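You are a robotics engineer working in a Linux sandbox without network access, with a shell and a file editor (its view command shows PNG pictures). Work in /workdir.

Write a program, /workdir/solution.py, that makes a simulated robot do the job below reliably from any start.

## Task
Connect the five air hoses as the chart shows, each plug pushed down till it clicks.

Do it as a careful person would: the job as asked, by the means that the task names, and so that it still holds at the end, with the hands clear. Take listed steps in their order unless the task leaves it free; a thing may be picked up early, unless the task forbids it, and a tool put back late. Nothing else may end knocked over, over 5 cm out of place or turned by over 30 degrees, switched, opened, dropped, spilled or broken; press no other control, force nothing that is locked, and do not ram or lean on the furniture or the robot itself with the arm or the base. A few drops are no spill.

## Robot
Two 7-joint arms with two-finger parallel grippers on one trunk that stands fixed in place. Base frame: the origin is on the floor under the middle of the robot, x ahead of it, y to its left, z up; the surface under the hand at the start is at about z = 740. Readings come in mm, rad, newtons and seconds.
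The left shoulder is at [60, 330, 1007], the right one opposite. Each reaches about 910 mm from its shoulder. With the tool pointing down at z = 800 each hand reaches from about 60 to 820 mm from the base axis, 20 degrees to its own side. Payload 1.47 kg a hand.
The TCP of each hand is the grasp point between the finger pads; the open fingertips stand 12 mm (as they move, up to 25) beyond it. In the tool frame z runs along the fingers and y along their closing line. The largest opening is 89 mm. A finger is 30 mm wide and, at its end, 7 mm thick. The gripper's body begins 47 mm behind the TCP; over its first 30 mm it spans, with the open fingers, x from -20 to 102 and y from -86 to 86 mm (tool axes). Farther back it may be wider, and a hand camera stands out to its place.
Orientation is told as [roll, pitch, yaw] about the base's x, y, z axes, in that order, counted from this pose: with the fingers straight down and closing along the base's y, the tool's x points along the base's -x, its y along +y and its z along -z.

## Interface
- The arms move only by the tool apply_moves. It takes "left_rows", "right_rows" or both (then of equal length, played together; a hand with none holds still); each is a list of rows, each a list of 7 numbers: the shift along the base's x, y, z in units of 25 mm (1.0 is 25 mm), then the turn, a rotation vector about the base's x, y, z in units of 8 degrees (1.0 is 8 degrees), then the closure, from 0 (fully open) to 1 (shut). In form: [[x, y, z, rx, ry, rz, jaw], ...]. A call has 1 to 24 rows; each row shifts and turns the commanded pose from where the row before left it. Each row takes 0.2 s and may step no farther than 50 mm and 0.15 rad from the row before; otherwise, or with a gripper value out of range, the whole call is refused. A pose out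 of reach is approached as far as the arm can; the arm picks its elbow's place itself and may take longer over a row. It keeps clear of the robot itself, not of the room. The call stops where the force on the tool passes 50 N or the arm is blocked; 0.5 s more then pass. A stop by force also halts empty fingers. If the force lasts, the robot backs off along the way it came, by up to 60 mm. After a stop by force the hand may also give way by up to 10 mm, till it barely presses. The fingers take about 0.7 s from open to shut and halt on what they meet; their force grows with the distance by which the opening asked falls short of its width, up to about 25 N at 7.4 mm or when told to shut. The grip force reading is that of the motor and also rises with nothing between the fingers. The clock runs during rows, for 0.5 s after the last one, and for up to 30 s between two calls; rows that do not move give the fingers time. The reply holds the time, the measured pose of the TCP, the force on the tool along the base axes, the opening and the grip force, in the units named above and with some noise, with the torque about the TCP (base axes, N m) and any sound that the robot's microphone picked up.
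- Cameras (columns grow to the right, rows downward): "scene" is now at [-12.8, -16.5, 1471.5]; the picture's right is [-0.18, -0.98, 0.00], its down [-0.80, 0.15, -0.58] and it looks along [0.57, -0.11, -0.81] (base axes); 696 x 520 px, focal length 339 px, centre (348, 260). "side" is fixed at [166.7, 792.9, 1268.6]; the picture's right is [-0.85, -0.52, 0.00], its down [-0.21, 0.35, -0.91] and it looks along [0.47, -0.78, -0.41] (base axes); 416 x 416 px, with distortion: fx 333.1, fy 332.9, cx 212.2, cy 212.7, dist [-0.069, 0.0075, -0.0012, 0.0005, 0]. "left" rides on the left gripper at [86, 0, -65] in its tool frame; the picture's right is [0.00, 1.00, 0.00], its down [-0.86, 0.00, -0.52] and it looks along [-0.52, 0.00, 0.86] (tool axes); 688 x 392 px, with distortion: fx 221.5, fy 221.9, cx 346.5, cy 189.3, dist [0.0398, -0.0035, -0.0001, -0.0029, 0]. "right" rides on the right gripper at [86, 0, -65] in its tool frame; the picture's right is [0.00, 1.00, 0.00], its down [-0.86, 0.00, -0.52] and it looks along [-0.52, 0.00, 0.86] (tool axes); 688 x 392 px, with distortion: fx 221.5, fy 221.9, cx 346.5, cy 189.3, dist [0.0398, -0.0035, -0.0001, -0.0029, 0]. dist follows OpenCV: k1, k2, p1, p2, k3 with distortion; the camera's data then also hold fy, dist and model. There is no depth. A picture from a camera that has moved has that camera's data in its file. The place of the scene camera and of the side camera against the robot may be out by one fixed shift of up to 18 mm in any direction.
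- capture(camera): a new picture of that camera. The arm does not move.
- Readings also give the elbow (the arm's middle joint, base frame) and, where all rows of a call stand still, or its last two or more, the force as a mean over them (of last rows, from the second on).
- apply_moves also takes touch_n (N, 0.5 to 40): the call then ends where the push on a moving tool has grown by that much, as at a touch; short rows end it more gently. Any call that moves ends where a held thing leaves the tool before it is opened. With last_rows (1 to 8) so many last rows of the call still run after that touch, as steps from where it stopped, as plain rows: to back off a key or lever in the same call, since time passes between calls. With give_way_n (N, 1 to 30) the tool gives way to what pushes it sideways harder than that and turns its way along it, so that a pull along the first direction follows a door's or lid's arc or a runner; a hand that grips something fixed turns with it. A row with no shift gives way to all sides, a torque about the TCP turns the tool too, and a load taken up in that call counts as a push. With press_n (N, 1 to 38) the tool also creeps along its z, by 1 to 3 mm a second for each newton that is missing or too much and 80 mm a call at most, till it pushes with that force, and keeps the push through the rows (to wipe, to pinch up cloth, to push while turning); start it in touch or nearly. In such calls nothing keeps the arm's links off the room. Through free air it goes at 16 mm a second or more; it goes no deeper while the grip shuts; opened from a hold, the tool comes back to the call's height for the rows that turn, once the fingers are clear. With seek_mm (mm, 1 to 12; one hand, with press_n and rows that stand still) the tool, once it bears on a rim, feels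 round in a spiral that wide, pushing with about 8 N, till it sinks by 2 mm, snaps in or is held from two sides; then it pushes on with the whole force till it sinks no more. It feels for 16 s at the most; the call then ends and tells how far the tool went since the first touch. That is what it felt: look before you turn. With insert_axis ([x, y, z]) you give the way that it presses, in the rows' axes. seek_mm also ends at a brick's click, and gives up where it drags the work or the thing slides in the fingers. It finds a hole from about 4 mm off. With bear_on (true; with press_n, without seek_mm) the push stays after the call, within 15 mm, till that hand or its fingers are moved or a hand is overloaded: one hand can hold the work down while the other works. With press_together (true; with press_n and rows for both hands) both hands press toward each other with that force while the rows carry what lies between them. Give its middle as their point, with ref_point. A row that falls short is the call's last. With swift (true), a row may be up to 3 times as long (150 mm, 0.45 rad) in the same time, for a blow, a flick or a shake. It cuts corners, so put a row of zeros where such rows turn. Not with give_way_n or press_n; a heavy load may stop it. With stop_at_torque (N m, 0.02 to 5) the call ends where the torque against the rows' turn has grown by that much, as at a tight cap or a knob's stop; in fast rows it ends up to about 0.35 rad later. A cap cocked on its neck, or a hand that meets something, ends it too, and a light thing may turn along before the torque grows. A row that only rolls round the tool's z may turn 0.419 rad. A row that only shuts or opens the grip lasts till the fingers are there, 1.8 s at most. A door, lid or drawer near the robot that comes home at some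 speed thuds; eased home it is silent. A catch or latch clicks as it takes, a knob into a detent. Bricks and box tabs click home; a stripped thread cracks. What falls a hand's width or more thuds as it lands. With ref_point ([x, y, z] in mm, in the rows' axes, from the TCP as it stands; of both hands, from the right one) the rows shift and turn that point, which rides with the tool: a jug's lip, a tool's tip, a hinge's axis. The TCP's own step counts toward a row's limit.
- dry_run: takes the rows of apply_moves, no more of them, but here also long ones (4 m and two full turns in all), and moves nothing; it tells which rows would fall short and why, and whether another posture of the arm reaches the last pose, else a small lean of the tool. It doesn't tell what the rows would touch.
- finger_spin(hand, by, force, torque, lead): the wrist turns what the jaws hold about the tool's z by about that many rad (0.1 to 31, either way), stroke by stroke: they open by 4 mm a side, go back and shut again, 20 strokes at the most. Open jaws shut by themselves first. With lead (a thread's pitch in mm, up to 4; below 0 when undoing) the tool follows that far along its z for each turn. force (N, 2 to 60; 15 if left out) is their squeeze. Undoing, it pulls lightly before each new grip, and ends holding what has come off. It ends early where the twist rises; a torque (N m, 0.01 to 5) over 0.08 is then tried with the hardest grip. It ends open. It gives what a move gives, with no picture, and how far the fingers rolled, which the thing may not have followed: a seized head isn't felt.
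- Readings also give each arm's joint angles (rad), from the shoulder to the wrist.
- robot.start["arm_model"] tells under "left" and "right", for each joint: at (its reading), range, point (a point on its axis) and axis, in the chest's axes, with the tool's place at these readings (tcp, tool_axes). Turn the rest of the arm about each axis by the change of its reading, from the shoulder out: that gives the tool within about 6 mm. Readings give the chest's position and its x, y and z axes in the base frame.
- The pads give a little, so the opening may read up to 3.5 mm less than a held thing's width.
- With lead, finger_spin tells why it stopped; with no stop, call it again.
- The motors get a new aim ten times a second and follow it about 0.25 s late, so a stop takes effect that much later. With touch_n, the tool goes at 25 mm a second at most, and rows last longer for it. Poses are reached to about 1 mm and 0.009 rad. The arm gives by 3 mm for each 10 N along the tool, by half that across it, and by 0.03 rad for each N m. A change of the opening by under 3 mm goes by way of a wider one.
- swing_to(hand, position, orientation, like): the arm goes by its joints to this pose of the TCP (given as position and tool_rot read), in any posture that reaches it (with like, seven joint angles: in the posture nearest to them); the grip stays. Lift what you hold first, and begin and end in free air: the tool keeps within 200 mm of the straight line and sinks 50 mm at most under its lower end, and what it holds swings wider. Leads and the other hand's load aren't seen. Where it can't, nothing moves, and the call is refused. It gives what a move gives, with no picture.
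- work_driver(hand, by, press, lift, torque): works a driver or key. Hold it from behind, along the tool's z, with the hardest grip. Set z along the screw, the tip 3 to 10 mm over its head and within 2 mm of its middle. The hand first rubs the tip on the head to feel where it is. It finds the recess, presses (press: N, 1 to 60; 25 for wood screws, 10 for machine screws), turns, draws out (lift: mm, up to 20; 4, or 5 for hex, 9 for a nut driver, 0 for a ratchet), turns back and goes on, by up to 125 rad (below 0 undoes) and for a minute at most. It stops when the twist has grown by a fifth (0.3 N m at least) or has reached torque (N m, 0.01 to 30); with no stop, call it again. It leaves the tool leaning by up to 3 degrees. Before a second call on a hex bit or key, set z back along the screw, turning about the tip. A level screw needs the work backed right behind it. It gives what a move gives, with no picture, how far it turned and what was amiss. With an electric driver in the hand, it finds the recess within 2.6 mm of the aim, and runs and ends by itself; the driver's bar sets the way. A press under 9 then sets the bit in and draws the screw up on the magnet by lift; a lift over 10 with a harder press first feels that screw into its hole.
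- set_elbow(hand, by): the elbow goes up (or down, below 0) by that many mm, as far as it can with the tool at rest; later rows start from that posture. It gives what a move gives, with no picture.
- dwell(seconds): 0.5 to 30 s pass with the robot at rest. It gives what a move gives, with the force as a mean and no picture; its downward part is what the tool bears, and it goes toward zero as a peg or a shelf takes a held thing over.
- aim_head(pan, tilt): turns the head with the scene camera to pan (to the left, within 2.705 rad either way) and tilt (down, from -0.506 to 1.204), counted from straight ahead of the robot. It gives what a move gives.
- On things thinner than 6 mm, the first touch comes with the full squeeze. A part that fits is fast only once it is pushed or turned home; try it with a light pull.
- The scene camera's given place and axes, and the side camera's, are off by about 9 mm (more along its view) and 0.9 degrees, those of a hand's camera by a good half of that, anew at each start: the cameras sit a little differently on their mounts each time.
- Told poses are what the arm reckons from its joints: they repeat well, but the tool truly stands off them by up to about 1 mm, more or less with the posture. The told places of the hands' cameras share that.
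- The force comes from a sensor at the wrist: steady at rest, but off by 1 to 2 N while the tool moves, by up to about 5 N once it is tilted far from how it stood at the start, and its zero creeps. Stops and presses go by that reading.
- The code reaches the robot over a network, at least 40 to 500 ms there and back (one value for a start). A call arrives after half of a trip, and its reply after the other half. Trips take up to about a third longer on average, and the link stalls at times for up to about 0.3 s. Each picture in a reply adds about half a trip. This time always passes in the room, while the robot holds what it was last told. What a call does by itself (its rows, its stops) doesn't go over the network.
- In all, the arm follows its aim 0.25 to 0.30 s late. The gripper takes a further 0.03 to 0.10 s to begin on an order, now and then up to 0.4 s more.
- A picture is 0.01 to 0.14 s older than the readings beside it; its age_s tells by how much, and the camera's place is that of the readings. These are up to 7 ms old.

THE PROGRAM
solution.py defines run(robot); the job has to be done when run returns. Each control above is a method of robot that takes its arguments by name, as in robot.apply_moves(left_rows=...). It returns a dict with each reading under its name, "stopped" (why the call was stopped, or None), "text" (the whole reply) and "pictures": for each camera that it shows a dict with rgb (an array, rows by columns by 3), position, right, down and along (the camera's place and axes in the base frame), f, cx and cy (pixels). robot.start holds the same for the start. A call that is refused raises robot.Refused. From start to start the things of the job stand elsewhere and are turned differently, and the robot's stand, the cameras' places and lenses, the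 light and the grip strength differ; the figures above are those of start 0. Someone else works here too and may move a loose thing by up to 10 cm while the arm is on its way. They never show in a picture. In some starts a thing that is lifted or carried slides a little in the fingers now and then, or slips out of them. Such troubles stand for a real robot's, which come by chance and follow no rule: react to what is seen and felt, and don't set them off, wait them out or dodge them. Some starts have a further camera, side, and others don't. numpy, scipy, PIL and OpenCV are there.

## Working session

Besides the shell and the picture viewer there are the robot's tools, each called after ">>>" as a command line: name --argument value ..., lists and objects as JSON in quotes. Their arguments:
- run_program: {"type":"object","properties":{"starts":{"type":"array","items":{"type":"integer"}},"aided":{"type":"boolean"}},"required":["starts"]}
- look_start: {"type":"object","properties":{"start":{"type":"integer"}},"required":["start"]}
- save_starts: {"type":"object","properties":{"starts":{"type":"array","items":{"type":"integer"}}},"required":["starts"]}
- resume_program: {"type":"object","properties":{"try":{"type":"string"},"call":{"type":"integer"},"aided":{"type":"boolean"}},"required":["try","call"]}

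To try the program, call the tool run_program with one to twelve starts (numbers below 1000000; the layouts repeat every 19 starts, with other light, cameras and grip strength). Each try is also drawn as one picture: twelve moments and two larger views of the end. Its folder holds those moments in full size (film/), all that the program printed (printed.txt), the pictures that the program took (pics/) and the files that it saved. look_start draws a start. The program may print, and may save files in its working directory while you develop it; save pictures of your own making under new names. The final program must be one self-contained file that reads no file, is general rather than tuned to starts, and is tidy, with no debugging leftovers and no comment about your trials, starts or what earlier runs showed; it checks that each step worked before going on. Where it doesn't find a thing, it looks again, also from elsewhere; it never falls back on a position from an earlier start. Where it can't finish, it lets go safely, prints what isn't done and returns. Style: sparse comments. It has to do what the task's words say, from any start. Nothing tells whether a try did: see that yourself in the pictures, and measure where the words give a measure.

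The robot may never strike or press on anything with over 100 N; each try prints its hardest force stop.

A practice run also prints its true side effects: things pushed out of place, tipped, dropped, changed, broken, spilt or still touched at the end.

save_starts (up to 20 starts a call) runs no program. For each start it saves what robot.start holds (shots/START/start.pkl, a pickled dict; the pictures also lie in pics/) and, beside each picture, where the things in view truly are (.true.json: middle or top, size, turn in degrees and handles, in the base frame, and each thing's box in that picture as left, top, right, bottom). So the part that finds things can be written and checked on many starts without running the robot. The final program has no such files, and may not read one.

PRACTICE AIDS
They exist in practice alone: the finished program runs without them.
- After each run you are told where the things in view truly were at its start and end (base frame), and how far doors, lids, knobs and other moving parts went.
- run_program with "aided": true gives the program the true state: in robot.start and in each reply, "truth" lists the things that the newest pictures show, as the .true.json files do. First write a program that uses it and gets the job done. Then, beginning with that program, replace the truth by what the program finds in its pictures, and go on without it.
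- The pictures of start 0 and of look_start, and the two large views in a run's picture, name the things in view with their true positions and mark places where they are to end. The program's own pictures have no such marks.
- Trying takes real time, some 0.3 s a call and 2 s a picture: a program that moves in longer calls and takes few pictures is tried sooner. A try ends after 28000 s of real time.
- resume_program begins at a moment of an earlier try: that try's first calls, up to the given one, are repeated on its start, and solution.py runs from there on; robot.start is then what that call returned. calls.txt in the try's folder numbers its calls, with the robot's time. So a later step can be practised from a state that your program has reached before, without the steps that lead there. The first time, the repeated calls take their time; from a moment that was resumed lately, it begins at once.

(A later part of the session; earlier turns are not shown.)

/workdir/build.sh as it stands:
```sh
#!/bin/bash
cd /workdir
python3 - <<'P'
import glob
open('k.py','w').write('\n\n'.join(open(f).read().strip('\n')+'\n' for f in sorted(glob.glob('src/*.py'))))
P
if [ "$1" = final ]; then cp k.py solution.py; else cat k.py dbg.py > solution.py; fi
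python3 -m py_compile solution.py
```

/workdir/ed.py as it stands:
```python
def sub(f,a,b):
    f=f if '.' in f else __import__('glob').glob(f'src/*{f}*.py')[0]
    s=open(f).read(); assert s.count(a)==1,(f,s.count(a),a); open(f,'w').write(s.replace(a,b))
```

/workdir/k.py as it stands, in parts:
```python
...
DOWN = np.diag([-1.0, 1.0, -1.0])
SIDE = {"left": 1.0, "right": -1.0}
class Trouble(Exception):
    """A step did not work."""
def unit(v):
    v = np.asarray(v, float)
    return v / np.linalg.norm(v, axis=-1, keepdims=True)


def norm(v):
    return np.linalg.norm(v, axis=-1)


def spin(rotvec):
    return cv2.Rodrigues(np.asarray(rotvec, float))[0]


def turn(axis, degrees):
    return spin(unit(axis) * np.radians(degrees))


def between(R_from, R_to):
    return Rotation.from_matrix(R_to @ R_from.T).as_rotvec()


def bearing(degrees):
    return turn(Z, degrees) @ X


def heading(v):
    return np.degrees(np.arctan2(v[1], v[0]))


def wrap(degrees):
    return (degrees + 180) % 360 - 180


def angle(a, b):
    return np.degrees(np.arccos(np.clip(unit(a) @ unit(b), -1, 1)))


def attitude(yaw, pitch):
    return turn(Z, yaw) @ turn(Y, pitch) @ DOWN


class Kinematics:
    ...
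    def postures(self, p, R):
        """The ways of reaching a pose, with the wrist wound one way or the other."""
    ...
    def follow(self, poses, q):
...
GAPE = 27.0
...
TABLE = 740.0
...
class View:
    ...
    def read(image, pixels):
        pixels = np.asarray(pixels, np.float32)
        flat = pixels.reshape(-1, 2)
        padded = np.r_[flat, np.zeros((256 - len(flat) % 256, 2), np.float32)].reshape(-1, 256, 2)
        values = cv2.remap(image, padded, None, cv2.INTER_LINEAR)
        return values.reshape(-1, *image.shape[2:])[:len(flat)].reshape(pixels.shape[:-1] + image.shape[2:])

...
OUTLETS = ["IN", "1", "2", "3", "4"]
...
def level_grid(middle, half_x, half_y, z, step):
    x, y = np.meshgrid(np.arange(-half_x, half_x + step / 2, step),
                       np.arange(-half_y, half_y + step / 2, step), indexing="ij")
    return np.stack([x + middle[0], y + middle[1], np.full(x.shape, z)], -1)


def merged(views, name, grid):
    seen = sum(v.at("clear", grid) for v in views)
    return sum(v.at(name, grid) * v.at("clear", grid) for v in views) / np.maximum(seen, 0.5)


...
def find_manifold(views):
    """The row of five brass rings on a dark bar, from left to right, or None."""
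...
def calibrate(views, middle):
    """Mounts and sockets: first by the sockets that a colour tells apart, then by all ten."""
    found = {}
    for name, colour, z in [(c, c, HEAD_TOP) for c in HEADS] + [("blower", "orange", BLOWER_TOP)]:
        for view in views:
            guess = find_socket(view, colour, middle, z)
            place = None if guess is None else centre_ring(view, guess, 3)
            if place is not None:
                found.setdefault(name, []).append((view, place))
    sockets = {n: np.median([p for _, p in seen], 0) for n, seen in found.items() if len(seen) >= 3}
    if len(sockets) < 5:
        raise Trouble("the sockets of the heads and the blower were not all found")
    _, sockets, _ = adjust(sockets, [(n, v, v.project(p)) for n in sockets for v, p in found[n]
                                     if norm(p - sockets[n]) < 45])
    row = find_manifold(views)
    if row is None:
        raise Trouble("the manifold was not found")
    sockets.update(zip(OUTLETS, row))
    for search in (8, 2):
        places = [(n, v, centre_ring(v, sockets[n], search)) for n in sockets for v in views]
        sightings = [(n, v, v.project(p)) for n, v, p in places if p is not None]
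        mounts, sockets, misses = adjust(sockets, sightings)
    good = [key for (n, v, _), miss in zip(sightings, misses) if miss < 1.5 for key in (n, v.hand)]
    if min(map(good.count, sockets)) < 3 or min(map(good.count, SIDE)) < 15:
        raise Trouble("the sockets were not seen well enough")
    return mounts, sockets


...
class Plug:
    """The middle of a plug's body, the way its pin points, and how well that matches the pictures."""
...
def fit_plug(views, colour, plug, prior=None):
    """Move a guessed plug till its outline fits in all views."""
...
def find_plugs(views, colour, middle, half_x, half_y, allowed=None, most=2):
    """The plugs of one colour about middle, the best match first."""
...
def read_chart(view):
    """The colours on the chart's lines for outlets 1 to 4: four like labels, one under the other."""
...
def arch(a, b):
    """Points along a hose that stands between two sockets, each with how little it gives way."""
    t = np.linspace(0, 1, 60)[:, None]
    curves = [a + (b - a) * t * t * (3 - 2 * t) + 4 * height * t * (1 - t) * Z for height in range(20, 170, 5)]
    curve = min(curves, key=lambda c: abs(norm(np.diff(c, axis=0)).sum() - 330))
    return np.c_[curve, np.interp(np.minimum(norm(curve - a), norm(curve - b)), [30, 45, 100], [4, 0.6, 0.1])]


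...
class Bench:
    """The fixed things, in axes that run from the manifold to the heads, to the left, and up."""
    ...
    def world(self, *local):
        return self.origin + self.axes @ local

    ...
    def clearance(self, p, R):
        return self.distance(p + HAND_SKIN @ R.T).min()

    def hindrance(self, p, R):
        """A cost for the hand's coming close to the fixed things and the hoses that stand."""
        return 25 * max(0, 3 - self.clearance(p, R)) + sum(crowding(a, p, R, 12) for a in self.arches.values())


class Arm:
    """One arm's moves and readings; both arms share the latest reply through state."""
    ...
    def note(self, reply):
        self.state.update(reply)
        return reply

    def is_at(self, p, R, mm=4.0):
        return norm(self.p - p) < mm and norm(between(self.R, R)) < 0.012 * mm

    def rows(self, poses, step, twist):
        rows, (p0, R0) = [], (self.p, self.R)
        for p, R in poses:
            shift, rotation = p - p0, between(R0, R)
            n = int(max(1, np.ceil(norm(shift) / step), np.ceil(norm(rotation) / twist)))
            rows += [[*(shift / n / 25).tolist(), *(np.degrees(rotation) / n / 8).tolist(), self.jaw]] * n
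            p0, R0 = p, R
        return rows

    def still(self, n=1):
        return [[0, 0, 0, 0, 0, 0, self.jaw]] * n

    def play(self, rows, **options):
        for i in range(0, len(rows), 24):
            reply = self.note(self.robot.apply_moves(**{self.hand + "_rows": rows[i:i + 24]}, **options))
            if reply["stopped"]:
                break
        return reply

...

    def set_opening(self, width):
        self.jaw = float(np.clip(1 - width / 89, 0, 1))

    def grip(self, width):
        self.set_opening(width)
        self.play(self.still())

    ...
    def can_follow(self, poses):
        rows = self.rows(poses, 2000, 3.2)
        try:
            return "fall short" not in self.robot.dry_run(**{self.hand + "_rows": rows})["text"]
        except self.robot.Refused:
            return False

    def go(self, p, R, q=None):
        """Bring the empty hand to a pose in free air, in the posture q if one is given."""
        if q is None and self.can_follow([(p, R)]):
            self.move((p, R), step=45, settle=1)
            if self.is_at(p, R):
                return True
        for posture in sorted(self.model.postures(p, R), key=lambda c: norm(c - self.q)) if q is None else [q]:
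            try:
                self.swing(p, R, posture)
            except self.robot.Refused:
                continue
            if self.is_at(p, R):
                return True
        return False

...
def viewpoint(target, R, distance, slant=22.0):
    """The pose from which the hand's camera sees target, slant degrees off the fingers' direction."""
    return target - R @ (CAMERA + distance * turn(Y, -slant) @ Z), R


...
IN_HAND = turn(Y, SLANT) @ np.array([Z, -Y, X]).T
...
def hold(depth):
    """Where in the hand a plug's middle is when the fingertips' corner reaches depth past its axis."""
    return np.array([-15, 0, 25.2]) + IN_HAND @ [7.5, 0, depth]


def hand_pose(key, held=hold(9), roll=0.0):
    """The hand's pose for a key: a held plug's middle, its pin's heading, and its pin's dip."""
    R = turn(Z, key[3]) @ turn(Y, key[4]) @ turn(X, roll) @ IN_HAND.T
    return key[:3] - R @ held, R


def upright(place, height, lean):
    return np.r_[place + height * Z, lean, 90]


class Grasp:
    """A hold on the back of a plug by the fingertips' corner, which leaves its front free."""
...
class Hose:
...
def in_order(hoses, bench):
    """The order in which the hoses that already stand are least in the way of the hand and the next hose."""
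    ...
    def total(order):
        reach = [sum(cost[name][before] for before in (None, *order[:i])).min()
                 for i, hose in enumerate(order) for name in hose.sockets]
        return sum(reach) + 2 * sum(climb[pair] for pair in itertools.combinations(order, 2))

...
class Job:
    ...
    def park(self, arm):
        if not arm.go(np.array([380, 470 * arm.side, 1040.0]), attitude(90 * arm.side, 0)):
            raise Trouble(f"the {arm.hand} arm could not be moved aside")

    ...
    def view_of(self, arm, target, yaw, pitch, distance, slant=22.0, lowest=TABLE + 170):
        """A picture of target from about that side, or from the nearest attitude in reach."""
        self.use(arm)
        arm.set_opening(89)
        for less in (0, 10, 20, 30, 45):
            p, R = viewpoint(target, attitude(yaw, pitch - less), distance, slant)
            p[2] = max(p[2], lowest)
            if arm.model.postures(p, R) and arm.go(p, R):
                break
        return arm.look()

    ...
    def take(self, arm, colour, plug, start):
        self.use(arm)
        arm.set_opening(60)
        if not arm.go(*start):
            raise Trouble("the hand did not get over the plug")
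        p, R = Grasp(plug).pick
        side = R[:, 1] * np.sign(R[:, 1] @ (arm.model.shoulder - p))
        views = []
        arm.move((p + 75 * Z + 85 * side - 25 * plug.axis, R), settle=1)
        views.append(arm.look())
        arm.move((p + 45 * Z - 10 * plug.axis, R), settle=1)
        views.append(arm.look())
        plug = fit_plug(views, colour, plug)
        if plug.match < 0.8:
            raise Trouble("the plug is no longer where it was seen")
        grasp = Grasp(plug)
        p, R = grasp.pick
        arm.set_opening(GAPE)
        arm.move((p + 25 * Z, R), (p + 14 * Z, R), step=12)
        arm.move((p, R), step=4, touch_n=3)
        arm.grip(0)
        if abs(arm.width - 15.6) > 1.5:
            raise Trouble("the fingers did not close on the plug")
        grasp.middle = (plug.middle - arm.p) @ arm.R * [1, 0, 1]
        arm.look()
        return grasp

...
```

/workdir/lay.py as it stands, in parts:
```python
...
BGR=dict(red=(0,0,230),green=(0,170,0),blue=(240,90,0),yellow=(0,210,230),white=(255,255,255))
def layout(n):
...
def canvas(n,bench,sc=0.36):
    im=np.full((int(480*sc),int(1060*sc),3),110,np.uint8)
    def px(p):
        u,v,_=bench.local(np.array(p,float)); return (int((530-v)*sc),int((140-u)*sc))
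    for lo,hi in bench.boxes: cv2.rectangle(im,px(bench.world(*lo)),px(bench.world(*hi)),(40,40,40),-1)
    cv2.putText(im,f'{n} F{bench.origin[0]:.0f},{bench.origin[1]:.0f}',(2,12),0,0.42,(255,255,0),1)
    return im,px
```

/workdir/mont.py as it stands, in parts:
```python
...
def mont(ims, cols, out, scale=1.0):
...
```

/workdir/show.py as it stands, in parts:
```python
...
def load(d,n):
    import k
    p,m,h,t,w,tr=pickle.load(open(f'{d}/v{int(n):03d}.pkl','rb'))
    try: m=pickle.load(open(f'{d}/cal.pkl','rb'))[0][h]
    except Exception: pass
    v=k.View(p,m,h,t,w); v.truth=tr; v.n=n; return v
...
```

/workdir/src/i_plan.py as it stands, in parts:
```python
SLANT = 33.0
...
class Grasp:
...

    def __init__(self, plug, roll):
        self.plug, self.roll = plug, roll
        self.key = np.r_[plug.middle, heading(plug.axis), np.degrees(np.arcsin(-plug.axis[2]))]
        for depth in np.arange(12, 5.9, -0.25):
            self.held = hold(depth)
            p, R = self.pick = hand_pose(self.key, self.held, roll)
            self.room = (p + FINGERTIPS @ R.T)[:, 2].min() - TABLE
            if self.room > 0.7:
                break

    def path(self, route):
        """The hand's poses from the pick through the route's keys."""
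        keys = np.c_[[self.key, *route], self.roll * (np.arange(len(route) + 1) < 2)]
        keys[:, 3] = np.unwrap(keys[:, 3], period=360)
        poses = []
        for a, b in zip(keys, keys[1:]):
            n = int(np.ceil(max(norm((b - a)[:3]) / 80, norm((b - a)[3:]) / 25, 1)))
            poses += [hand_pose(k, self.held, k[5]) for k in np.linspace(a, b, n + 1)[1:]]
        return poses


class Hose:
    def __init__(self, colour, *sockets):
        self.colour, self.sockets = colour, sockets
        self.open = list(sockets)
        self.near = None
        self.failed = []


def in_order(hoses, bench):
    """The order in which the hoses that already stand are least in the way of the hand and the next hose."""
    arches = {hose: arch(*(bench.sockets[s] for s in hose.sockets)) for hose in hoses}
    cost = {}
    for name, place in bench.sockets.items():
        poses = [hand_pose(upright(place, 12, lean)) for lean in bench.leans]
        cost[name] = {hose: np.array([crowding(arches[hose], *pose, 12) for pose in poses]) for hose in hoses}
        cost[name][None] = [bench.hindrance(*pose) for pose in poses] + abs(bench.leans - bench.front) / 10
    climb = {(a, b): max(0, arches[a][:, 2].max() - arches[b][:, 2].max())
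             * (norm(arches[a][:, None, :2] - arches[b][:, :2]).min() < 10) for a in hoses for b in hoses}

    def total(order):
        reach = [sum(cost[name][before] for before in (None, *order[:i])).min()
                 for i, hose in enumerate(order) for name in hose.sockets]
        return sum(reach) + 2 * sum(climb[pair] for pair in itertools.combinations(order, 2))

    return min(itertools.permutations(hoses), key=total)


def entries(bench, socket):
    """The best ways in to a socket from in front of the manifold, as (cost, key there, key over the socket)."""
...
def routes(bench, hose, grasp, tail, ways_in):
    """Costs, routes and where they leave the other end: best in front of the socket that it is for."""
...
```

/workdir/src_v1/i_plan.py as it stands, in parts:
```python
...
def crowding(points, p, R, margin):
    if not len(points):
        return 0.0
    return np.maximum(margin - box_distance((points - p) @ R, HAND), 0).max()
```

```bash
cd /workdir && python3 - <<'P'
from ed import sub
sub('plan','2 * sum(climb','0.5 * sum(climb')
s=open('src/h_arm.py').read()
a=s.index('    def rows(self'); b=s.index('    def set_opening')
s=s[:a]+'''    def holds_plug(self):
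        return self.jaw == 1 and abs(self.width - 15.5) < 1.7

    def steps(self, poses, step, twist):
        steps, (p0, R0) = [], (self.p, self.R)
        for p, R in poses:
            shift, rotation = p - p0, between(R0, R)
            n = int(max(1, np.ceil(norm(shift) / step), np.ceil(norm(rotation) / twist)))
            steps += [(p0 + t * shift, spin(t * rotation) @ R0) for t in np.linspace(0, 1, n + 1)[1:]]
            p0, R0 = p, R
        return steps

    def rows(self, steps):
        return {self.hand + "_rows": [np.r_[(p - p0) / 25, np.degrees(between(R0, R)) / 8, self.jaw].tolist()
                                      for (p0, R0), (p, R) in zip([(self.p, self.R)] + steps, steps)]}

    def move(self, *poses, step=35.0, twist=0.14, settle=0, **options):
        """Go through the poses; tell whether the last one was reached."""
        steps = self.steps(poses + poses[-1:] * settle, step, twist)
        for part in (steps[i:i + 24] for i in range(0, len(steps), 24)):
            if self.note(self.robot.apply_moves(**self.rows(part), **options))["stopped"] or not self.is_at(*part[-1]):
                return False
        return True

    def stay(self, rows=1, **options):
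        return self.note(self.robot.apply_moves(**{self.hand + "_rows": [[0] * 6 + [self.jaw]] * rows}, **options))

'''+s[b:]
s=s.replace('self.play(self.still())','self.stay()')
s=s.replace('''        rows = self.rows(poses, 2000, 3.2)
        try:
            return "fall short" not in self.robot.dry_run(**{self.hand + "_rows": rows})["text"]
''','''        some = poses[::-1][::(len(poses) + 23) // 24][::-1]
        try:
            return "fall short" not in self.robot.dry_run(**self.rows(some))["text"]
''')
s=s.replace('''        if q is None and self.can_follow([(p, R)]):
            self.move((p, R), step=45, settle=1)
            if self.is_at(p, R):
                return True
''','''        if q is None and self.can_follow([(p, R)]) and self.move((p, R), step=45, settle=1):
            return True
''')
s=s.replace('def is_at(self, p, R, mm=4.0):\n        return norm(self.p - p) < mm and norm(between(self.R, R)) < 0.012 * mm','def is_at(self, p, R):\n        return norm(self.p - p) < 5 and norm(between(self.R, R)) < 0.06')
open('src/h_arm.py','w').write(s)
P
cat > src/j_job.py <<'P'
class Job:
    def __init__(self, robot):
        self.robot = robot
        state = dict(robot.start)
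        self.arms = [Arm(robot, hand, state) for hand in SIDE]
        self.active = self.arms[0]
        self.bench = None
        self.hoses = []

    def park(self, arm):
        if not arm.go(np.array([380, 470 * arm.side, TABLE + 300]), attitude(90 * arm.side, 0)):
            raise Trouble(f"the {arm.hand} arm could not be moved aside")

    def use(self, arm):
        if self.active is not arm:
            self.park(self.active)
        self.active = arm

    def arm_for(self, place):
        return max(self.arms, key=lambda arm: arm.side * place[1] + 240 * (arm is self.active))

    def view_of(self, arm, target, yaw, pitch, distance, slant=22.0):
        """A picture of target from about that side, or from the nearest attitude in reach."""
        self.use(arm)
        arm.set_opening(89)
        for less in (0, 10, 20, 30, 45):
            p, R = viewpoint(target, attitude(yaw, pitch - less), distance, slant)
            p[2] = max(p[2], TABLE + (230 if self.hoses else 170))
            if arm.model.postures(p, R) and arm.go(p, R):
                break
        return arm.look()

    def first_look(self):
        for ahead, aside, height in ((480, 200, 280), (430, 300, 330), (540, 160, 250)):
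            views = []
            for arm in sorted(self.arms, key=lambda a: a.side * a.p[1]):
                p, R = np.array([ahead, aside * arm.side, TABLE + height]), attitude(0, -5)
                arm.go(p, R, *arm.model.postures(p, R)[:1])
                views.append(arm.look())
            row = find_manifold(views)
            if row is not None:
                return row[2], views
        raise Trouble("the manifold was not found")

    def survey(self, vary):
        """Find the sockets, the cameras' mounts, what the chart asks and where the hoses lie."""
        middle, views = self.first_look()
        wide = []
        for arm in sorted(self.arms, key=lambda a: a is self.active):
            s = arm.side
            for aside, yaw, pitch, distance in ((110, 0, -25, 215), (30, -20, 0, 235), (100, 30, 10, 235),
                                                (70, 85, 35, 235), (20, 90, -15, 240)):
                views.append(self.view_of(arm, middle + [25, s * aside + vary, 0], s * yaw + vary / 2, pitch, distance))
            wide += [self.view_of(arm, middle + [-150, s * aside, -30], 0, 12, 290, 17) for aside in (280, 70)]
        mounts, sockets = calibrate(views + wide, middle)
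        for arm in self.arms:
            arm.mount = mounts[arm.hand]
        self.bench = Bench(sockets)
        hoses = [Hose(colour, colour, outlet) for colour, outlet in zip(self.chart(), OUTLETS[1:])]
        self.hoses = in_order(hoses + [Hose("white", "blower", "IN")], self.bench)
        middle = self.bench.world(-150, 0, 0)
        for hose in self.hoses:
            points = self.lying(wide, [hose.colour], middle, 130, 500)
            hose.near = np.median(points, 0) if len(points) else middle

    def chart(self):
        for aside, yaw, pitch in ((0, 0, -40), (200, 10, -50), (80, 0, -55), (-150, -15, -45)):
            target = self.bench.world(30, aside, 90)
            colours = read_chart(self.view_of(self.arm_for(target), target, yaw, pitch, 300))
            if colours:
                return colours
        raise Trouble("the chart could not be read")

    def lying(self, views, colours, middle, half_x, half_y):
        """Points of the table that hoses of these colours cover."""
        grid = level_grid(middle, half_x, half_y, TABLE + 5, 3.0).reshape(-1, 3)
        points = grid[sum(merged(views, c, grid) > 0.6 for c in colours) + np.zeros(len(grid)) > 0]
        return points[self.bench.distance(points) > 4]

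    def find_ends(self, hose, attempt):
        """The hose's loose plugs and the other hoses around them; first where it should be, then farther off."""
        bench, anchors = self.bench, [self.bench.sockets[s] for s in hose.sockets if s not in hose.open]

        def allowed(p):
            return bench.distance(p)[0] > 2 and all(50 < norm(p - anchor) < 330 for anchor in anchors)

        near = hose.near + 40 * bool(attempt) * bearing(140 * attempt)
        for middle in [near] + sorted((bench.world(-120, v, 0) for v in (-280, 0, 280)), key=lambda p: norm(p - near)):
            arm = self.arm_for(middle)
            views = [self.view_of(arm, middle + aside * arm.side * Y, 0, 5, 280, 17) for aside in (-70, 90)]
            ends = find_plugs(views, hose.colour, middle, 180, 320, allowed, len(hose.open))
            if ends:
                hose.near = np.mean([p.middle - 100 * p.axis * (not anchors) for p in ends], 0)
                loose = [h.colour for h in self.hoses if h.open and h is not hose]
                litter = np.concatenate([self.lying(views, loose, p.middle, 45, 45) for p in ends])
                return ends, np.c_[litter, np.full(len(litter), 3.0)]
        raise Trouble("no loose plug was found")

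    def start_of(self, arm, grasp, q):
        """A pose and posture high over the pick from which the arm comes down into the posture q."""
        p, R = grasp.pick
        for back in (0, 50, 100):
            high = np.r_[p[:2] + back * unit((arm.model.shoulder - p)[:2]), TABLE + 230]
            q_high = arm.model.follow([((p + high) / 2, R), (high, R)], q)
            if q_high is not None:
                return high, R, q_high
        return None

    def approach(self, options):
        """Bring a hand over the plug of the best plan that an arm can carry out."""
        picks, reached, refused = {}, {}, []
        for _, grasp, route, tail in options[:4000]:
            poses = None
            side = route[-1][1] + grasp.pick[0][1] - 200 * grasp.plug.axis[1]
            for arm in sorted(self.arms, key=lambda a: -a.side * side - 200 * (a is self.active)):
                last = arm, round(route[-1][3]) % 360
                if (arm, grasp) not in picks:
                    picks[arm, grasp] = [(q, self.start_of(arm, grasp, q)) for q in arm.model.postures(*grasp.pick)]
                if last not in reached:
                    reached[last] = all(arm.model.postures(*hand_pose(route[-1] - [0, 0, z, 0, 0])) for z in (0, 40))
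                for i, (q, start) in enumerate(picks[arm, grasp]):
                    if start is None or not reached[last] or refused.count((last, grasp, i)) > 3:
                        continue
                    poses = poses or [grasp.pick] + grasp.path([*route, route[-1] - [0, 0, 40, 0, 0]])
                    if arm.model.follow(poses, q) is not None:
                        self.use(arm)
                        if (norm(arm.q - start[2]) < 1 and arm.is_at(*start[:2]) or arm.go(*start)) \
                                and arm.can_follow(poses):
                            return arm, grasp, route, tail
                    refused.append((last, grasp, i))
        raise Trouble("no arm can take a plug to its socket")

    def take(self, arm, colour, grasp):
        plug, (p, R) = grasp.plug, grasp.pick
        back, across = -R[:, 2] * [1, 1, 0], unit(R[:, 1] * [1, 1, 0])
        aside = min((p + 75 * Z + 30 * back + d * across for d in (-85, 85)),
                    key=lambda at: self.bench.hindrance(at, R) + norm(at - arm.model.shoulder) / 10)
        arm.set_opening(60)
        views = []
        for at in (aside, p + 45 * Z + 12 * back):
            arm.move((at, R), settle=1)
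            views.append(arm.look())
        found = fit_plug(views, colour, plug)
        if found.match < 0.78 or angle(found.axis, plug.axis) > 35:
            raise Trouble("the plug is no longer where it was seen")
        grasp = Grasp(found, grasp.roll)
        p, R = grasp.pick
        arm.set_opening(GAPE)
        if not arm.move((p + 25 * Z, R), (p + 14 * Z, R), step=12):
            raise Trouble("the hand did not get to the plug")
        arm.move((p, R), step=3, touch_n=8)
        if norm(arm.p - p) > 4:
            raise Trouble("the fingers met something beside the plug")
        grasp.held = (found.middle - arm.p) @ arm.R * [1, 0, 1]
        arm.grip(0)
        if not arm.holds_plug():
            raise Trouble("the fingers did not close on the plug alone")
        return grasp

    def press(self, arm, grasp, socket, lean):
        """Feel the pin into the socket and push till it clicks."""
        for offset, seek, force in ((0, 4, 20), (0, 7, 26), (6, 5, 26), (-6, 5, 26)):
            over = hand_pose(upright(socket + offset * bearing(lean), 31, lean), grasp.held)
            arm.move((np.r_[arm.p[:2], over[0][2]], over[1]), over, step=8)
            if not arm.holds_plug():
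                return False
            if arm.stay(3, press_n=force, seek_mm=seek, insert_axis=[0, 0, -1]).get("heard") == "snap":
                return True
        return False

    def put_back(self, arm, grasp, path):
        here = np.argmin([norm(arm.p - p) + 150 * norm(between(arm.R, R)) for p, R in path])
        p, R = grasp.pick
        arm.move(*path[here::-1], (p + 20 * Z, R), step=25)
        arm.move((np.r_[arm.p[:2], p[2] + 2], arm.R), step=4, touch_n=6)

    def withdraw(self, arm, away):
        """Let go and lift the hand clear."""
        arm.grip(max(GAPE, arm.width + 6 * (arm.jaw == 1)))
        p, R = arm.p + 45 * away + 25 * Z, arm.R
        if p[2] < TABLE + 220:
            arm.move((p, R), (np.r_[(p + 60 * away)[:2], TABLE + 230], R), step=25)
        if arm.p[2] < TABLE + 200:
            inward = 90 * unit((arm.model.shoulder - arm.p)[:2])
            arm.move((np.r_[arm.p[:2] + inward, TABLE + 230], arm.R), step=20)

    def plug_in(self, hose, attempt):
        socket = self.bench.sockets[hose.open[0]]
        arm, grasp, route, tail = self.approach(plans(self.bench, hose, *self.find_ends(hose, attempt)))
        hose.failed.append(grasp)
        grasp = self.take(arm, hose.colour, grasp)
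        path, lean = grasp.path(route), route[-1][3]
        arrived = arm.move(*path, step=28)
        if not (arrived and arm.holds_plug() and self.press(arm, grasp, socket, lean)):
            if not arm.holds_plug():
                raise Trouble("the plug slipped out of the fingers")
            self.put_back(arm, grasp, path)
            raise Trouble("the plug did not click" if arrived else "the plug did not get to its socket")
        hose.open.pop(0)
        hose.near, hose.failed = tail, []
        if not hose.open:
            self.bench.arches[hose] = arch(*(self.bench.sockets[s] for s in hose.sockets))
        self.withdraw(arm, bearing(lean))

    def connect(self, hose):
        failures = 0
        while hose.open and failures < 5:
            try:
                self.plug_in(hose, failures)
            except (Trouble, self.robot.Refused) as trouble:
                print(f"{hose.colour} hose: {trouble}")
                failures += 1
                self.withdraw(self.active, np.zeros(3))

    def inspect(self):
        target = self.bench.world(30, 0, 50)
        arm = self.arm_for(target)
        return [self.view_of(arm, target + aside * Y, 0, -25, 260) for aside in (-110, 10, 130)]

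    def run(self):
        for vary in (0, 30, -30):
            try:
                self.survey(vary)
                break
            except (Trouble, self.robot.Refused) as trouble:
                print(trouble)
        for hose in self.hoses:
            self.connect(hose)
        self.inspect()
        self.park(self.active)
        for hose in self.hoses:
            if hose.open:
                print(f"Not done: the {hose.colour} hose is not plugged into", " and ".join(hose.open))


def run(robot):
    Job(robot).run()
P
cat > dbg.py <<'P'


# ---- debugging appendix ----
import pickle, time, traceback
np.set_printoptions(precision=1, suppress=True, linewidth=250)
_f = open('log.txt', 'w'); _n = [0]; _truth=[[]]; _t0=time.time()
def _s(x):
    if isinstance(x, (float, np.floating)): return f'{x:.2f}'
    if isinstance(x, np.ndarray): return str(np.round(x, 2 if abs(x).max(initial=0) < 7 else 1).tolist()).replace(' ', '')
    if isinstance(x, Plug): return f'Plug({_s(x.middle + 3 * x.axis)} way {heading(x.axis):.0f} dip {np.degrees(np.arcsin(-x.axis[2])):.0f} m {x.match:.2f})'
    if isinstance(x, Hose): return x.colour + str(x.open)
    return str(x)
def LOG(*a): print(*map(_s, a), file=_f, flush=True)
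def _things(r):
    return [(x['name'][0], x['centre'], x.get('tilt')) for x in r.get('truth') or [] if 'plug' in x['name']]
class _Proxy:
    def __init__(s, r): s.r = r; s.start = r.start; s.Refused = r.Refused
    def __getattr__(s, name):
        fn = getattr(s.r, name)
        def call(**kw):
            try: r = fn(**kw)
            except s.r.Refused as e:
                LOG('  REFUSED', name, e); raise
            _n[0] += 1
            h = kw.get('hand') or ('left' if 'left_rows' in kw else 'right')
            if name == 'capture': _truth[0]=_things(r)
            elif name == 'dry_run':
                if 'short' in r['text']: LOG(' ', _n[0], 'dry', r['text'][:200])
            else:
                o = {k: v for k, v in kw.items() if k in ('touch_n', 'press_n', 'seek_mm')}
                p = np.array(r[h + '_position']); R = Rotation.from_euler('xyz', r[h + '_tool_rot']).as_matrix() @ DOWN
                near = [f'{t[0]}{_s(np.array(t[1]))}t{t[2]} ih{_s((t[1] - p) @ R - 3 * IN_HAND[:, 0])}' for t in _things(r) if norm(t[1] - p - R @ hold(9)) < 22]
                LOG(' ', _n[0], name[:2], h[0], r['clock'], *(np.array(r[f'{h}_{k}']) for k in ('position', 'tool_rot', 'joint angles', 'wrist_force')), 'w', r[h + '_grip_width'], *near, *o.values(), 'HEARD ' + str(r['heard']) if r.get('heard') else '', (r['stopped'] or '').split('): ')[-1][:200])
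            return r
        return call
_look = Arm.look
def look(self):
    v = _look(self)
    pickle.dump((dict(rgb=v.rgb.astype(np.uint8), f=v.focal[0], fy=v.focal[1], cx=v.centre[0], cy=v.centre[1], dist=v.dist, position=v.told, right=v.told_axes[:, 0], down=v.told_axes[:, 1], along=v.told_axes[:, 2]), self.mount, v.hand, v.tool, v.width, _truth[0]), open(f'v{_n[0]:03d}.pkl', 'wb'))
    LOG(' ', _n[0], 'LOOK', self.hand); v.n = _n[0]
    return v
Arm.look = look
def _wrap(cls, name, show=lambda r: ''):
    fn = getattr(cls, name)
    def w(self, *a, **k):
        LOG('>', name, _n[0], *[x for x in a if isinstance(x, (str, Hose))])
        try: r = fn(self, *a, **k)
        except Trouble as e:
            if name in ('plug_in', 'survey'): LOG('! TROUBLE', _n[0], *[x for x in a if isinstance(x, Hose)], e)
            raise
        if show(r): LOG('<', name, *show(r))
        return r
    setattr(cls, name, w)
def _err(p): return 'err %.0f' % min([norm(t[1] - p.middle - 3 * p.axis) for t in _truth[0]] + [999])
_wrap(Job, 'take', lambda g: (g.plug, _err(g.plug), 'held', g.held))
_wrap(Job, 'find_ends', lambda r: [x for p in r[0] for x in (p, _err(p))])
_wrap(Job, 'approach', lambda r: (r[0].hand, r[1].plug, 'roll', r[1].roll, 'cost', _plans[0][0][0], next(p[0] for p in _plans[0] if p[2] is r[2]), np.round(r[2][1:]).astype(int), 'tail', r[3]))
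for _m in ('survey', 'plug_in', 'press', 'put_back', 'inspect'): _wrap(Job, _m)
_cal = calibrate; _pl = plans; _plans = [None]
def plans(*a):
    _plans[0] = _pl(*a); return _plans[0]
def calibrate(*a):
    r = _cal(*a); pickle.dump(r, open('cal.pkl', 'wb')); LOG('CAL', r[1]['2'], *r[0].values()); return r
_run = run
def run(robot):
    try: _run(_Proxy(robot))
    except Exception:
        LOG(traceback.format_exc()); print(traceback.format_exc()[-300:])
    LOG('END real', time.time()-_t0, 'cpu', time.process_time(), 'calls', _n[0])
P
./build.sh; cat > t6.py <<'P'
import k,time,sys
from lay import *
from mont import *
np.set_printoptions(precision=0,suppress=True,linewidth=200)
class Rb:
    class Refused(Exception): pass
k.Arm.go=lambda s,*a: True; k.Arm.can_follow=lambda s,p: True
ims=[]
for n in map(int,sys.argv[1:] or range(19)):
    rb=Rb(); rb.start=pickle.load(open(f'shots/{n}/start.pkl','rb'))
    J=k.Job(rb); b=J.bench=k.Bench(sockets(n)); T,E=layout(n)
    H=k.in_order([k.Hose(c,c,str(i+1)) for i,c in enumerate(['green','red','blue','yellow'])]+[k.Hose('white','blower','IN')],b)
    im,px=canvas(n,b); line=f'{n:2d}'; t=time.time()
    for i,h in enumerate(H):
        pts=[np.linspace(E[o.colour][0].middle+20*E[o.colour][0].axis,E[o.colour][1].middle+20*E[o.colour][1].axis,230)-3*k.Z for o in H[i+1:]]
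        lit=np.concatenate(pts+[np.zeros((0,3))]); lit=np.c_[lit,np.full(len(lit),3.)]
        P=k.plans(b,h,E[h.colour],lit)
        try:
            arm,g,r,tail=J.approach(P); c=next(p[0] for p in P if p[2] is r)
            line+=f' | {h.colour[0]} {arm.hand[0]} {P[0][0]:3.0f}/{c:3.0f} L{r[-1][3]%360:.0f} T{k.heading(tail-r[-1][:3])%360:.0f}'
            cv2.line(im,px(E[h.colour][0].middle),px(E[h.colour][1].middle),BGR[h.colour],2)
            cv2.polylines(im,[np.array([px(x[:3]) for x in r])],False,BGR[h.colour],1); cv2.circle(im,px(tail),4,BGR[h.colour],-1)
            h.open.pop(0)
            pl=k.Plug(tail+7*k.Z,k.turn(k.Z,k.heading(tail-r[-1][:3]))@k.turn(k.Y,30)@k.X)
            P=k.plans(b,h,[pl],lit[:0]); arm,g,r,tail=J.approach(P); c=next(p[0] for p in P if p[2] is r)
            line+=f' {arm.hand[0]}{c:3.0f}'
        except k.Trouble as e: line+=f' | {h.colour[0]} FAIL {len(P)}'
        b.arches[h]=k.arch(*(b.sockets[s] for s in h.sockets))
    print(line,f'{time.time()-t:.0f}s',flush=True); im[:,-1]=0; im[-1]=0; ims.append(im)
mont(ims,4,'v/a.png')
P
python3 t6.py
```

```text
 0 | y r  14/ 14 L180 T220 r  6 | g r  61/ 61 L240 T158 r 56 | r r  26/ 26 L160 T219 r 10 | b r  20/ 20 L190 T142 r 14 | w l  30/ 30 L170 T217 l  6 4s
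 1 | y l  16/ 16 L170 T211 l  6 | g r  56/ 56 L240 T162 r 44 | r r  26/ 26 L160 T220 l 11 | b l  18/ 18 L190 T142 r 14 | w l  37/ 37 L180 T221 l  6 4s
 2 | y l  36/ 36 L160 T205 l  6 | g r  68/ 68 L240 T154 r 68 | r l  21/ 21 L160 T217 l  9 | b l  24/ 24 L180 T140 r 17 | w FAIL 0 4s
 3 | y r  20/ 20 L170 T210 r  6 | g r  47/ 47 L240 T156 r 44 | r r 132/132 L220 T180 r  8 | b r  17/ 17 L180 T140 r 17 | w FAIL 0 4s
 4 | y l  14/ 14 L170 T219 l  6 | g r  63/ 63 L240 T157 l 61 | r l  25/ 25 L160 T219 l 10 | b l  25/ 25 L190 T141 l 16 | w l  38/ 38 L180 T221 l  6 4s
 5 | y l  23/ 23 L160 T205 r  6 | g r  40/ 40 L240 T165 r  8 | r r  23/ 23 L160 T219 r 10 | b r  18/ 18 L180 T140 r 17 | w l  24/ 24 L180 T223 l  6 4s
 6 | y r  44/ 44 L180 T220 r  6 | g r  50/ 50 L240 T158 r 33 | r r  24/ 24 L160 T220 r 11 | b r  18/ 18 L180 T140 r 17 | w FAIL 0 3s
 7 | y r  97/ 97 L210 T168 r  9 | g r  57/ 57 L240 T152 r 54 | r r  19/ 19 L160 T218 r 10 | b r  22/145 L140 T180 r 11 | w l  35/ 35 L180 T220 l  6 5s
 8 | y l  23/ 23 L160 T203 l  6 | g r  57/ 57 L240 T152 r 21 | r l  20/ 20 L160 T219 l 10 | b l  21/ 21 L180 T140 r 17 | w FAIL 0 4s
 9 | y l 130/130 L200 T153 l 10 | g r  34/ 34 L240 T160 l  7 | r r  27/203 L210 T250 | r FAIL 0 | b l  96/143 L160 T120 | b FAIL 0 | w FAIL 0 4s
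10 | y r  16/ 16 L170 T210 r  6 | g r  43/ 43 L240 T167 r  8 | r r  29/ 29 L160 T218 r 10 | b r  17/ 17 L190 T141 r 17 | w l  24/ 24 L180 T223 l  6 5s
11 | y l  79/ 79 L220 T174 l  9 | g l  47/ 47 L240 T155 l 47 | r l  20/ 20 L150 T216 l  8 | b l  21/ 21 L180 T139 l 17 | w FAIL 0 4s
12 | y r  22/ 22 L160 T205 r  6 | g r  63/ 63 L240 T159 r 53 | r r  20/ 20 L160 T218 r  9 | b r  23/ 23 L180 T139 r 17 | w FAIL 0 4s
13 | y l  15/ 15 L170 T215 r  6 | g r  54/ 54 L240 T155 r 45 | r r  25/ 25 L160 T218 r  9 | b r  20/ 20 L190 T141 r 17 | w FAIL 0 4s
14 | y r  33/ 33 L160 T200 r  6 | g r  62/ 62 L240 T158 r 58 | r r  20/ 20 L160 T218 r 10 | b r  20/ 20 L190 T142 r 15 | w l  35/ 35 L180 T220 l  6 4s
15 | y l  76/ 76 L220 T174 l  9 | g r  51/ 51 L240 T174 l  9 | r l  25/ 25 L160 T218 l 10 | b l  24/ 24 L190 T141 l 16 | w l  27/ 27 L180 T223 l  6 4s
16 | y l  26/ 26 L160 T203 r  6 | g r  62/ 62 L240 T158 r 58 | r r  25/ 25 L160 T219 r 10 | b r  19/ 19 L180 T140 r 17 | w l  24/ 24 L180 T223 l  6 4s
17 | y l  29/ 29 L160 T200 l  6 | g r  57/ 57 L240 T160 r 50 | r l  19/ 19 L160 T217 l  9 | b l  22/ 22 L180 T140 r 17 | w FAIL 0 4s
18 | y r  17/ 17 L170 T214 r  6 | g r  50/ 50 L240 T154 r 49 | r r  30/ 30 L160 T219 r 10 | b r  21/ 21 L180 T140 r 17 | w r  13/ 13 L170 T217 r  6 4s
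```

```bash
cd /workdir && python3 - <<'P'
from ed import sub
sub('plan','''    def __init__(self, plug, roll):
        self.plug, self.roll = plug, roll
        self.key = np.r_[plug.middle, heading(plug.axis), np.degrees(np.arcsin(-plug.axis[2]))]
''','''    def __init__(self, plug, roll, skew):
        self.plug, self.style, self.roll = plug, (roll, skew), roll
        axis = turn(Z, skew) @ plug.axis
        self.key = np.r_[plug.middle + 7.5 * (axis - plug.axis), heading(axis), np.degrees(np.arcsin(-axis[2]))]
''')
sub('plan','''    def path(self, route):''','''    def fits(self, width):
        return abs(width - 15.5) < 1.7

    def path(self, route):''')
sub('plan','''class Hose:
''','''class Pinch(Grasp):
    """A hold from straight above on a plug or the hose behind it, to move it out of a tight place."""

    def __init__(self, plug, along, skew):
        self.plug, self.style, self.roll = plug, (along, skew), 0
        self.key = np.r_[plug.middle + along * plug.axis, heading(plug.axis) + skew, 90 - SLANT]
        self.held = (25.2 - min(self.key[2] - TABLE - 1, 10)) * Z
        self.pick = hand_pose(self.key, self.held)

    def fits(self, width):
        return 1.5 < width < 18


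class Hose:
    """What is known of one hose: the sockets that still wait for it, where to look, and holds that failed."""

''')
sub('plan','''        self.failed = []
''','''        self.failed = []

    def distrust(self, grasp):
        return sum(60 if g.style == grasp.style else 25 for g in self.failed
                   if norm(g.plug.middle - grasp.plug.middle) < 20)
''')
sub('plan','''             * (norm(arches[a][:, None, :2] - arches[b][:, :2]).min() < 10) for a in hoses for b in hoses}''','''             * (0.5 if norm(arches[a][:, None, :2] - arches[b][:, :2]).min() < 10 else 0.1)
             for a in hoses for b in hoses}''')
sub('plan','0.5 * sum(climb','sum(climb')
s=open('src/i_plan.py').read()
s=s[:s.index('def plans(')]+'''def other_end(plug, ends):
    return next((p.middle for p in ends if p is not plug), plug.middle - 300 * plug.axis)


def best_holds(bench, hose, holds, litter):
    """The few holds with most room for the hand, each with a cost."""
    costed = [(cost + bench.hindrance(*g.pick) + crowding(litter, *g.pick, 4) + hose.distrust(g), g)
              for cost, g in holds if bench.clearance(*g.pick) > -1]
    return sorted(costed, key=lambda c: c[0])[:5]


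def plans(bench, hose, ends, litter):
    """Ways to bring a loose plug to the hose's next socket, as (cost, grasp, route, where to look next)."""
    ways_in = entries(bench, bench.sockets[hose.open[0]])
    for plug in ends:
        holds = [(abs(roll) / 2 + 1.5 * abs(skew), Grasp(plug, roll, skew))
                 for roll in (0, -25, 25, -50, 50, -85, 85) for skew in (0, -8, 8, -16, 16)]
        holds = [(cost, g) for cost, g in holds if g.room > 0.7 or not g.roll]
        tail = other_end(plug, ends) if len(hose.open) == 2 else None
        for cost, grasp in best_holds(bench, hose, holds, litter):
            yield from ((cost + more, grasp, *rest) for more, *rest in routes(bench, hose, grasp, tail, ways_in))


def shifts(bench, hose, ends, litter):
    """Ways to lay a loose end where it is easier to take, in the same form as plans."""
    anchors = [bench.sockets[s] for s in hose.sockets if s not in hose.open]

    def cramped(spot):
        nearest = norm(litter[:, :2] - spot[:2]).min(initial=40)
        return 3 * (40 - nearest) + max(0, 55 - bench.distance(spot)[0])

    for plug in ends:
        far, places = (anchors + [other_end(plug, ends)])[0], []
        for place in (bench.world(u, v, 10) for u in range(-230, -79, 30) for v in range(-420, 421, 30)):
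            way, gap = unit((place - far) * [1, 1, 0]), norm((place - far)[:2])
            cost = cramped(place) + norm(place - plug.middle) / 15 + 100 * (norm(place - plug.middle) < 35)
            if anchors:
                cost += abs(gap - 205) + norm(place - bench.sockets[hose.open[0]]) / 5
            else:
                cost += 2 * max(0, 300 - gap) + cramped(place - 300 * way) + abs((place - 150 * way)[1]) / 4
            places.append((cost, place, way))
        holds = [(abs(along + 4) + abs(skew), Pinch(plug, along, skew + flip))
                 for along in (-4, 12, -20, -45, -70) for skew in (0, -25, 25) for flip in (0, 180)]
        for cost, pinch in best_holds(bench, hose, holds, litter):
            for more, place, way in sorted(places, key=lambda p: p[0])[:12]:
                yaw = np.clip(wrap(heading(way) - heading(plug.axis)), -70, 70)
                there = place + turn(Z, yaw) @ (pinch.key[:3] - plug.middle)
                lifted, last = pinch.key + [0, 0, 40, 0, 0], np.r_[there + 35 * Z, pinch.key[3:] + [yaw, 0]]
                yield cost + more, pinch, [lifted, np.r_[there[:2], lifted[2], last[3:]], last], \\
                    place - 150 * way * (not anchors)
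'''
open('src/i_plan.py','w').write(s)
sub('arm','''    def holds_plug(self):
        return self.jaw == 1 and abs(self.width - 15.5) < 1.7

''','')
sub('job','''                litter = np.concatenate([self.lying(views, loose, p.middle, 45, 45) for p in ends])
''','''                litter = self.lying(views, loose, middle, 200, 400)
''')
sub('job','''    def approach(self, options):
        """Bring a hand over the plug of the best plan that an arm can carry out."""''','''    def approach(self, options, limit):
        """Bring a hand over the plug of the best plan that an arm can carry out, if there is one."""''')
sub('job','in options[:4000]:','in sorted((o for o in options if o[0] < limit), key=lambda o: o[0]):')
sub('job','''        raise Trouble("no arm can take a plug to its socket")
''','''        return None
''')
sub('job','grasp = Grasp(found, grasp.roll)','grasp = type(grasp)(found, *grasp.style)')
sub('job','grasp.held = (found.middle - arm.p)','grasp.held = (grasp.key[:3] - arm.p)')
s=open('src/j_job.py').read().replace('arm.holds_plug()','grasp.fits(arm.width)'); open('src/j_job.py','w').write(s)
sub('job','''    def take(self, arm, colour, grasp):
''','''    def take(self, arm, hose, grasp):
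        """Look at the plug once more from close by and close the fingers on it."""
        hose.failed.append(grasp)
''')
sub('job','found = fit_plug(views, colour, plug)','found = fit_plug(views, hose.colour, plug)')
sub('job','''    def plug_in(self, hose, attempt):
        socket = self.bench.sockets[hose.open[0]]
        arm, grasp, route, tail = self.approach(plans(self.bench, hose, *self.find_ends(hose, attempt)))
        hose.failed.append(grasp)
        grasp = self.take(arm, hose.colour, grasp)
''','''    def shift(self, hose, arm, pinch, route, place):
        pinch = self.take(arm, hose, pinch)
        arm.move(*pinch.path(route), step=25)
        arm.move((arm.p - 35 * Z, arm.R), step=5, touch_n=5)
        hose.near = place
        self.withdraw(arm, np.zeros(3))

    def plug_in(self, hose, arm, grasp, route, tail):
        socket = self.bench.sockets[hose.open[0]]
        grasp = self.take(arm, hose, grasp)
''')
sub('job','''        failures = 0
        while hose.open and failures < 5:
            try:
                self.plug_in(hose, failures)
            except (Trouble, self.robot.Refused) as trouble:
                print(f"{hose.colour} hose: {trouble}")
                failures += 1
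                self.withdraw(self.active, np.zeros(3))
''','''        """Plug in the hose's next end; where it lies badly, move it first."""
        for attempt in range(7):
            try:
                ends, litter = self.find_ends(hose, attempt)
                plan = self.approach(plans(self.bench, hose, ends, litter), 120 + 60 * attempt)
                if plan:
                    self.plug_in(hose, *plan)
                    return True
                plan = self.approach(shifts(self.bench, hose, ends, litter), np.inf)
                if not plan:
                    raise Trouble("no hand can get at the plug")
                self.shift(hose, *plan)
            except (Trouble, self.robot.Refused) as trouble:
                print(f"{hose.colour} hose: {trouble}")
                self.withdraw(self.active, np.zeros(3))
        return False
''')
sub('job','''            self.connect(hose)
''','''            while hose.open and self.connect(hose):
                pass
''')
sub('dbg.py',"""_wrap(Job, 'approach', lambda r: (r[0].hand, r[1].plug, 'roll', r[1].roll, 'cost', _plans[0][0][0], next(p[0] for p in _plans[0] if p[2] is r[2]), np.round(r[2][1:]).astype(int), 'tail', r[3]))
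for _m in ('survey', 'plug_in', 'press', 'put_back', 'inspect'): _wrap(Job, _m)
_cal = calibrate; _pl = plans; _plans = [None]
def plans(*a):
    _plans[0] = _pl(*a); return _plans[0]
""","""_ap = Job.approach
def _approach(self, options, limit):
    P = list(options); r = _ap(self, P, limit); best = min([p[0] for p in P] + [9999.])
    if r: LOG('PLAN', r[0].hand, type(r[1]).__name__, r[1].style, r[1].plug, 'cost', best, next(p[0] for p in P if p[2] is r[2]), np.round(r[2][1:]).astype(int), 'tail', r[3])
    else: LOG('NOPLAN', best, limit)
    return r
Job.approach = _approach
for _m in ('survey', 'shift', 'press', 'put_back', 'inspect'): _wrap(Job, _m)
_cal = calibrate
def print(*a, file=None, **k):
    if file: file.write(' '.join(a) + '\\n'); file.flush()
    else: LOG('! PRINT', _n[0], *a); __import__('builtins').print(*a)
""")
sub('dbg.py',"""        try: r = fn(self, *a, **k)
        except Trouble as e:
            if name in ('plug_in', 'survey'): LOG('! TROUBLE', _n[0], *[x for x in a if isinstance(x, Hose)], e)
            raise
""","""        r = fn(self, *a, **k)
""")
s=open('t6.py').read()
s=s.replace("P=k.plans(b,h,E[h.colour],lit)\n","""P=sorted(k.plans(b,h,E[h.colour],lit),key=lambda p:p[0])
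        if J.approach(P,120) is None:
            S=list(k.shifts(b,h,E[h.colour],lit)); arm,g,r,near=J.approach(S,1e9); line+=f' SHIFT {arm.hand[0]}{g.style} {min(s[0] for s in S):.0f}'
            cv2.line(im,px(E[h.colour][0].middle),px(E[h.colour][1].middle),(0,0,0),2)
            w=k.unit((r[-1][:3]-near)*[1,1,0]); near[2]=748; E[h.colour]=[k.Plug(near+150*w,w),k.Plug(near-150*w,-w)]
            P=sorted(k.plans(b,h,E[h.colour],lit),key=lambda p:p[0])
""").replace('J.approach(P);','J.approach(P,1e9);').replace("P=k.plans(b,h,[pl],lit[:0])","P=list(k.plans(b,h,[pl],lit[:0]))").replace('except k.Trouble','except TypeError')
open('t6.py','w').write(s)
P
./build.sh; python3 t6.py
```

```text
 0 | y r  14/ 14 L180 T220 r  6 | g r  61/ 61 L240 T158 r 44 | b r  20/ 20 L190 T142 r 14 | r r  26/ 26 L160 T219 r 10 | w l  30/ 30 L170 T217 l  6 6s
 1 | y l  16/ 16 L170 T211 l  6 | g r  56/ 56 L240 T162 r 39 | b r  18/ 18 L190 T142 r 14 | r r  26/ 26 L160 T220 l 11 | w l  37/ 37 L180 T221 l  6 6s
 2 | y l  36/ 36 L160 T205 l  6 | g r  68/ 68 L240 T154 r 48 | b l  24/ 24 L180 T140 r 19 | r l  21/ 21 L160 T217 l  9 | w l  47/ 47 L180 T225 l  6 6s
 3 | y r  20/ 20 L170 T210 r  6 | g r  47/ 47 L240 T156 r 40 | b r  17/ 17 L180 T140 r 19 | r r  22/ 22 L160 T220 r 11 | w l  55/ 55 L170 T217 l  6 6s
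 4 | y l  14/ 14 L170 T219 l  6 | g r  63/ 63 L240 T157 l 45 | b l  25/ 25 L190 T141 l 16 | r l  25/ 25 L160 T219 l 10 | w l  38/ 38 L180 T221 l  6 6s
 5 | y l  23/ 23 L160 T205 r  6 | g r  40/ 40 L240 T165 r  8 | b r  18/ 18 L180 T140 r 19 | r r  23/ 23 L160 T219 r 10 | w l  24/ 24 L180 T223 l  6 7s
 6 | y r  41/ 41 L180 T220 r  6 | g r  50/ 50 L240 T158 r 35 | b r  18/ 18 L180 T140 r 19 | r r  24/ 24 L160 T220 r 11 SHIFT r(-4, 0) 10 | w r  12/ 12 L180 T224 r  6 7s
 7 | y r  97/ 97 L210 T168 r  9 | g r  57/ 57 L240 T152 r 45 | b r  22/ 47 L180 T140 r 19 | r r  19/ 19 L160 T218 r 10 | w l  35/ 35 L180 T220 l  6 7s
 8 | y l  23/ 23 L160 T203 l  6 | g r  57/ 57 L240 T152 r 25 | b l  21/ 21 L180 T140 r 19 | r l  20/ 20 L160 T219 l 10 | w l  54/ 54 L180 T224 l  6 7s
 9 SHIFT l(-4, 0) 29 | y l  13/ 13 L170 T212 l  6 | g r  34/ 34 L240 T160 l  7 SHIFT l(-4, 180) 59 | b l  18/ 18 L190 T141 r 18 | r l  27/ 51 L160 T218 l 10 | w l  40/ 40 L180 T223 l  6 9s
10 | y r  16/ 16 L170 T210 r  6 | g r  43/ 43 L240 T167 r  8 | b r  17/ 17 L190 T141 r 17 | r r  29/ 29 L160 T218 r 10 | w l  24/ 24 L180 T223 l  6 7s
11 | y l  79/ 79 L220 T174 l  9 | g l  47/ 47 L240 T155 l 42 | b l  21/ 21 L180 T139 l 20 | r l  20/ 20 L150 T216 l  8 | w l  50/ 50 L180 T221 l  6 6s
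12 | y r  22/ 22 L160 T205 r  6 | g r  63/ 63 L240 T159 r 44 | b r  23/ 23 L180 T139 r 21 | r r  20/ 20 L160 T218 r  9 SHIFT r(-4, 180) 14 | w l  20/ 20 L180 T229 l  6 8s
13 | y l  15/ 15 L170 T215 r  6 | g r  54/ 54 L240 T155 r 41 | b r  20/ 20 L190 T141 r 17 | r r  25/ 25 L160 T218 r  9 | w l 102/102 L180 T225 l  6 7s
14 | y r  33/ 33 L160 T200 r  6 | g r  62/ 62 L240 T158 r 44 | b r  20/ 20 L190 T142 r 15 | r r  20/ 20 L160 T218 r 10 | w l  35/ 35 L180 T220 l  6 7s
15 | y l  67/ 67 L160 T201 l  6 | g r  51/ 51 L240 T174 l  9 | b l  24/ 24 L190 T141 l 16 | r l  25/ 25 L160 T218 l 10 | w l  27/ 27 L180 T223 l  6 7s
16 | y l  26/ 26 L160 T203 r  6 | g r  62/ 62 L240 T158 r 44 | b r  19/ 19 L180 T140 r 20 | r r  25/ 25 L160 T219 r 10 | w l  24/ 24 L180 T223 l  6 7s
17 | y l  29/ 29 L160 T200 l  6 | g r  57/ 57 L240 T160 r 42 | b l  22/ 22 L180 T140 r 19 | r l  19/ 19 L160 T217 l  9 SHIFT l(-4, 0) 20 | w l  17/ 17 L180 T230 l  6 8s
18 | y r  17/ 17 L170 T214 r  6 | g r  50/ 50 L240 T154 r 43 | b r  21/ 21 L180 T140 r 20 | r r  30/ 30 L160 T219 r 10 | w r  13/ 13 L170 T217 r  6 8s
```

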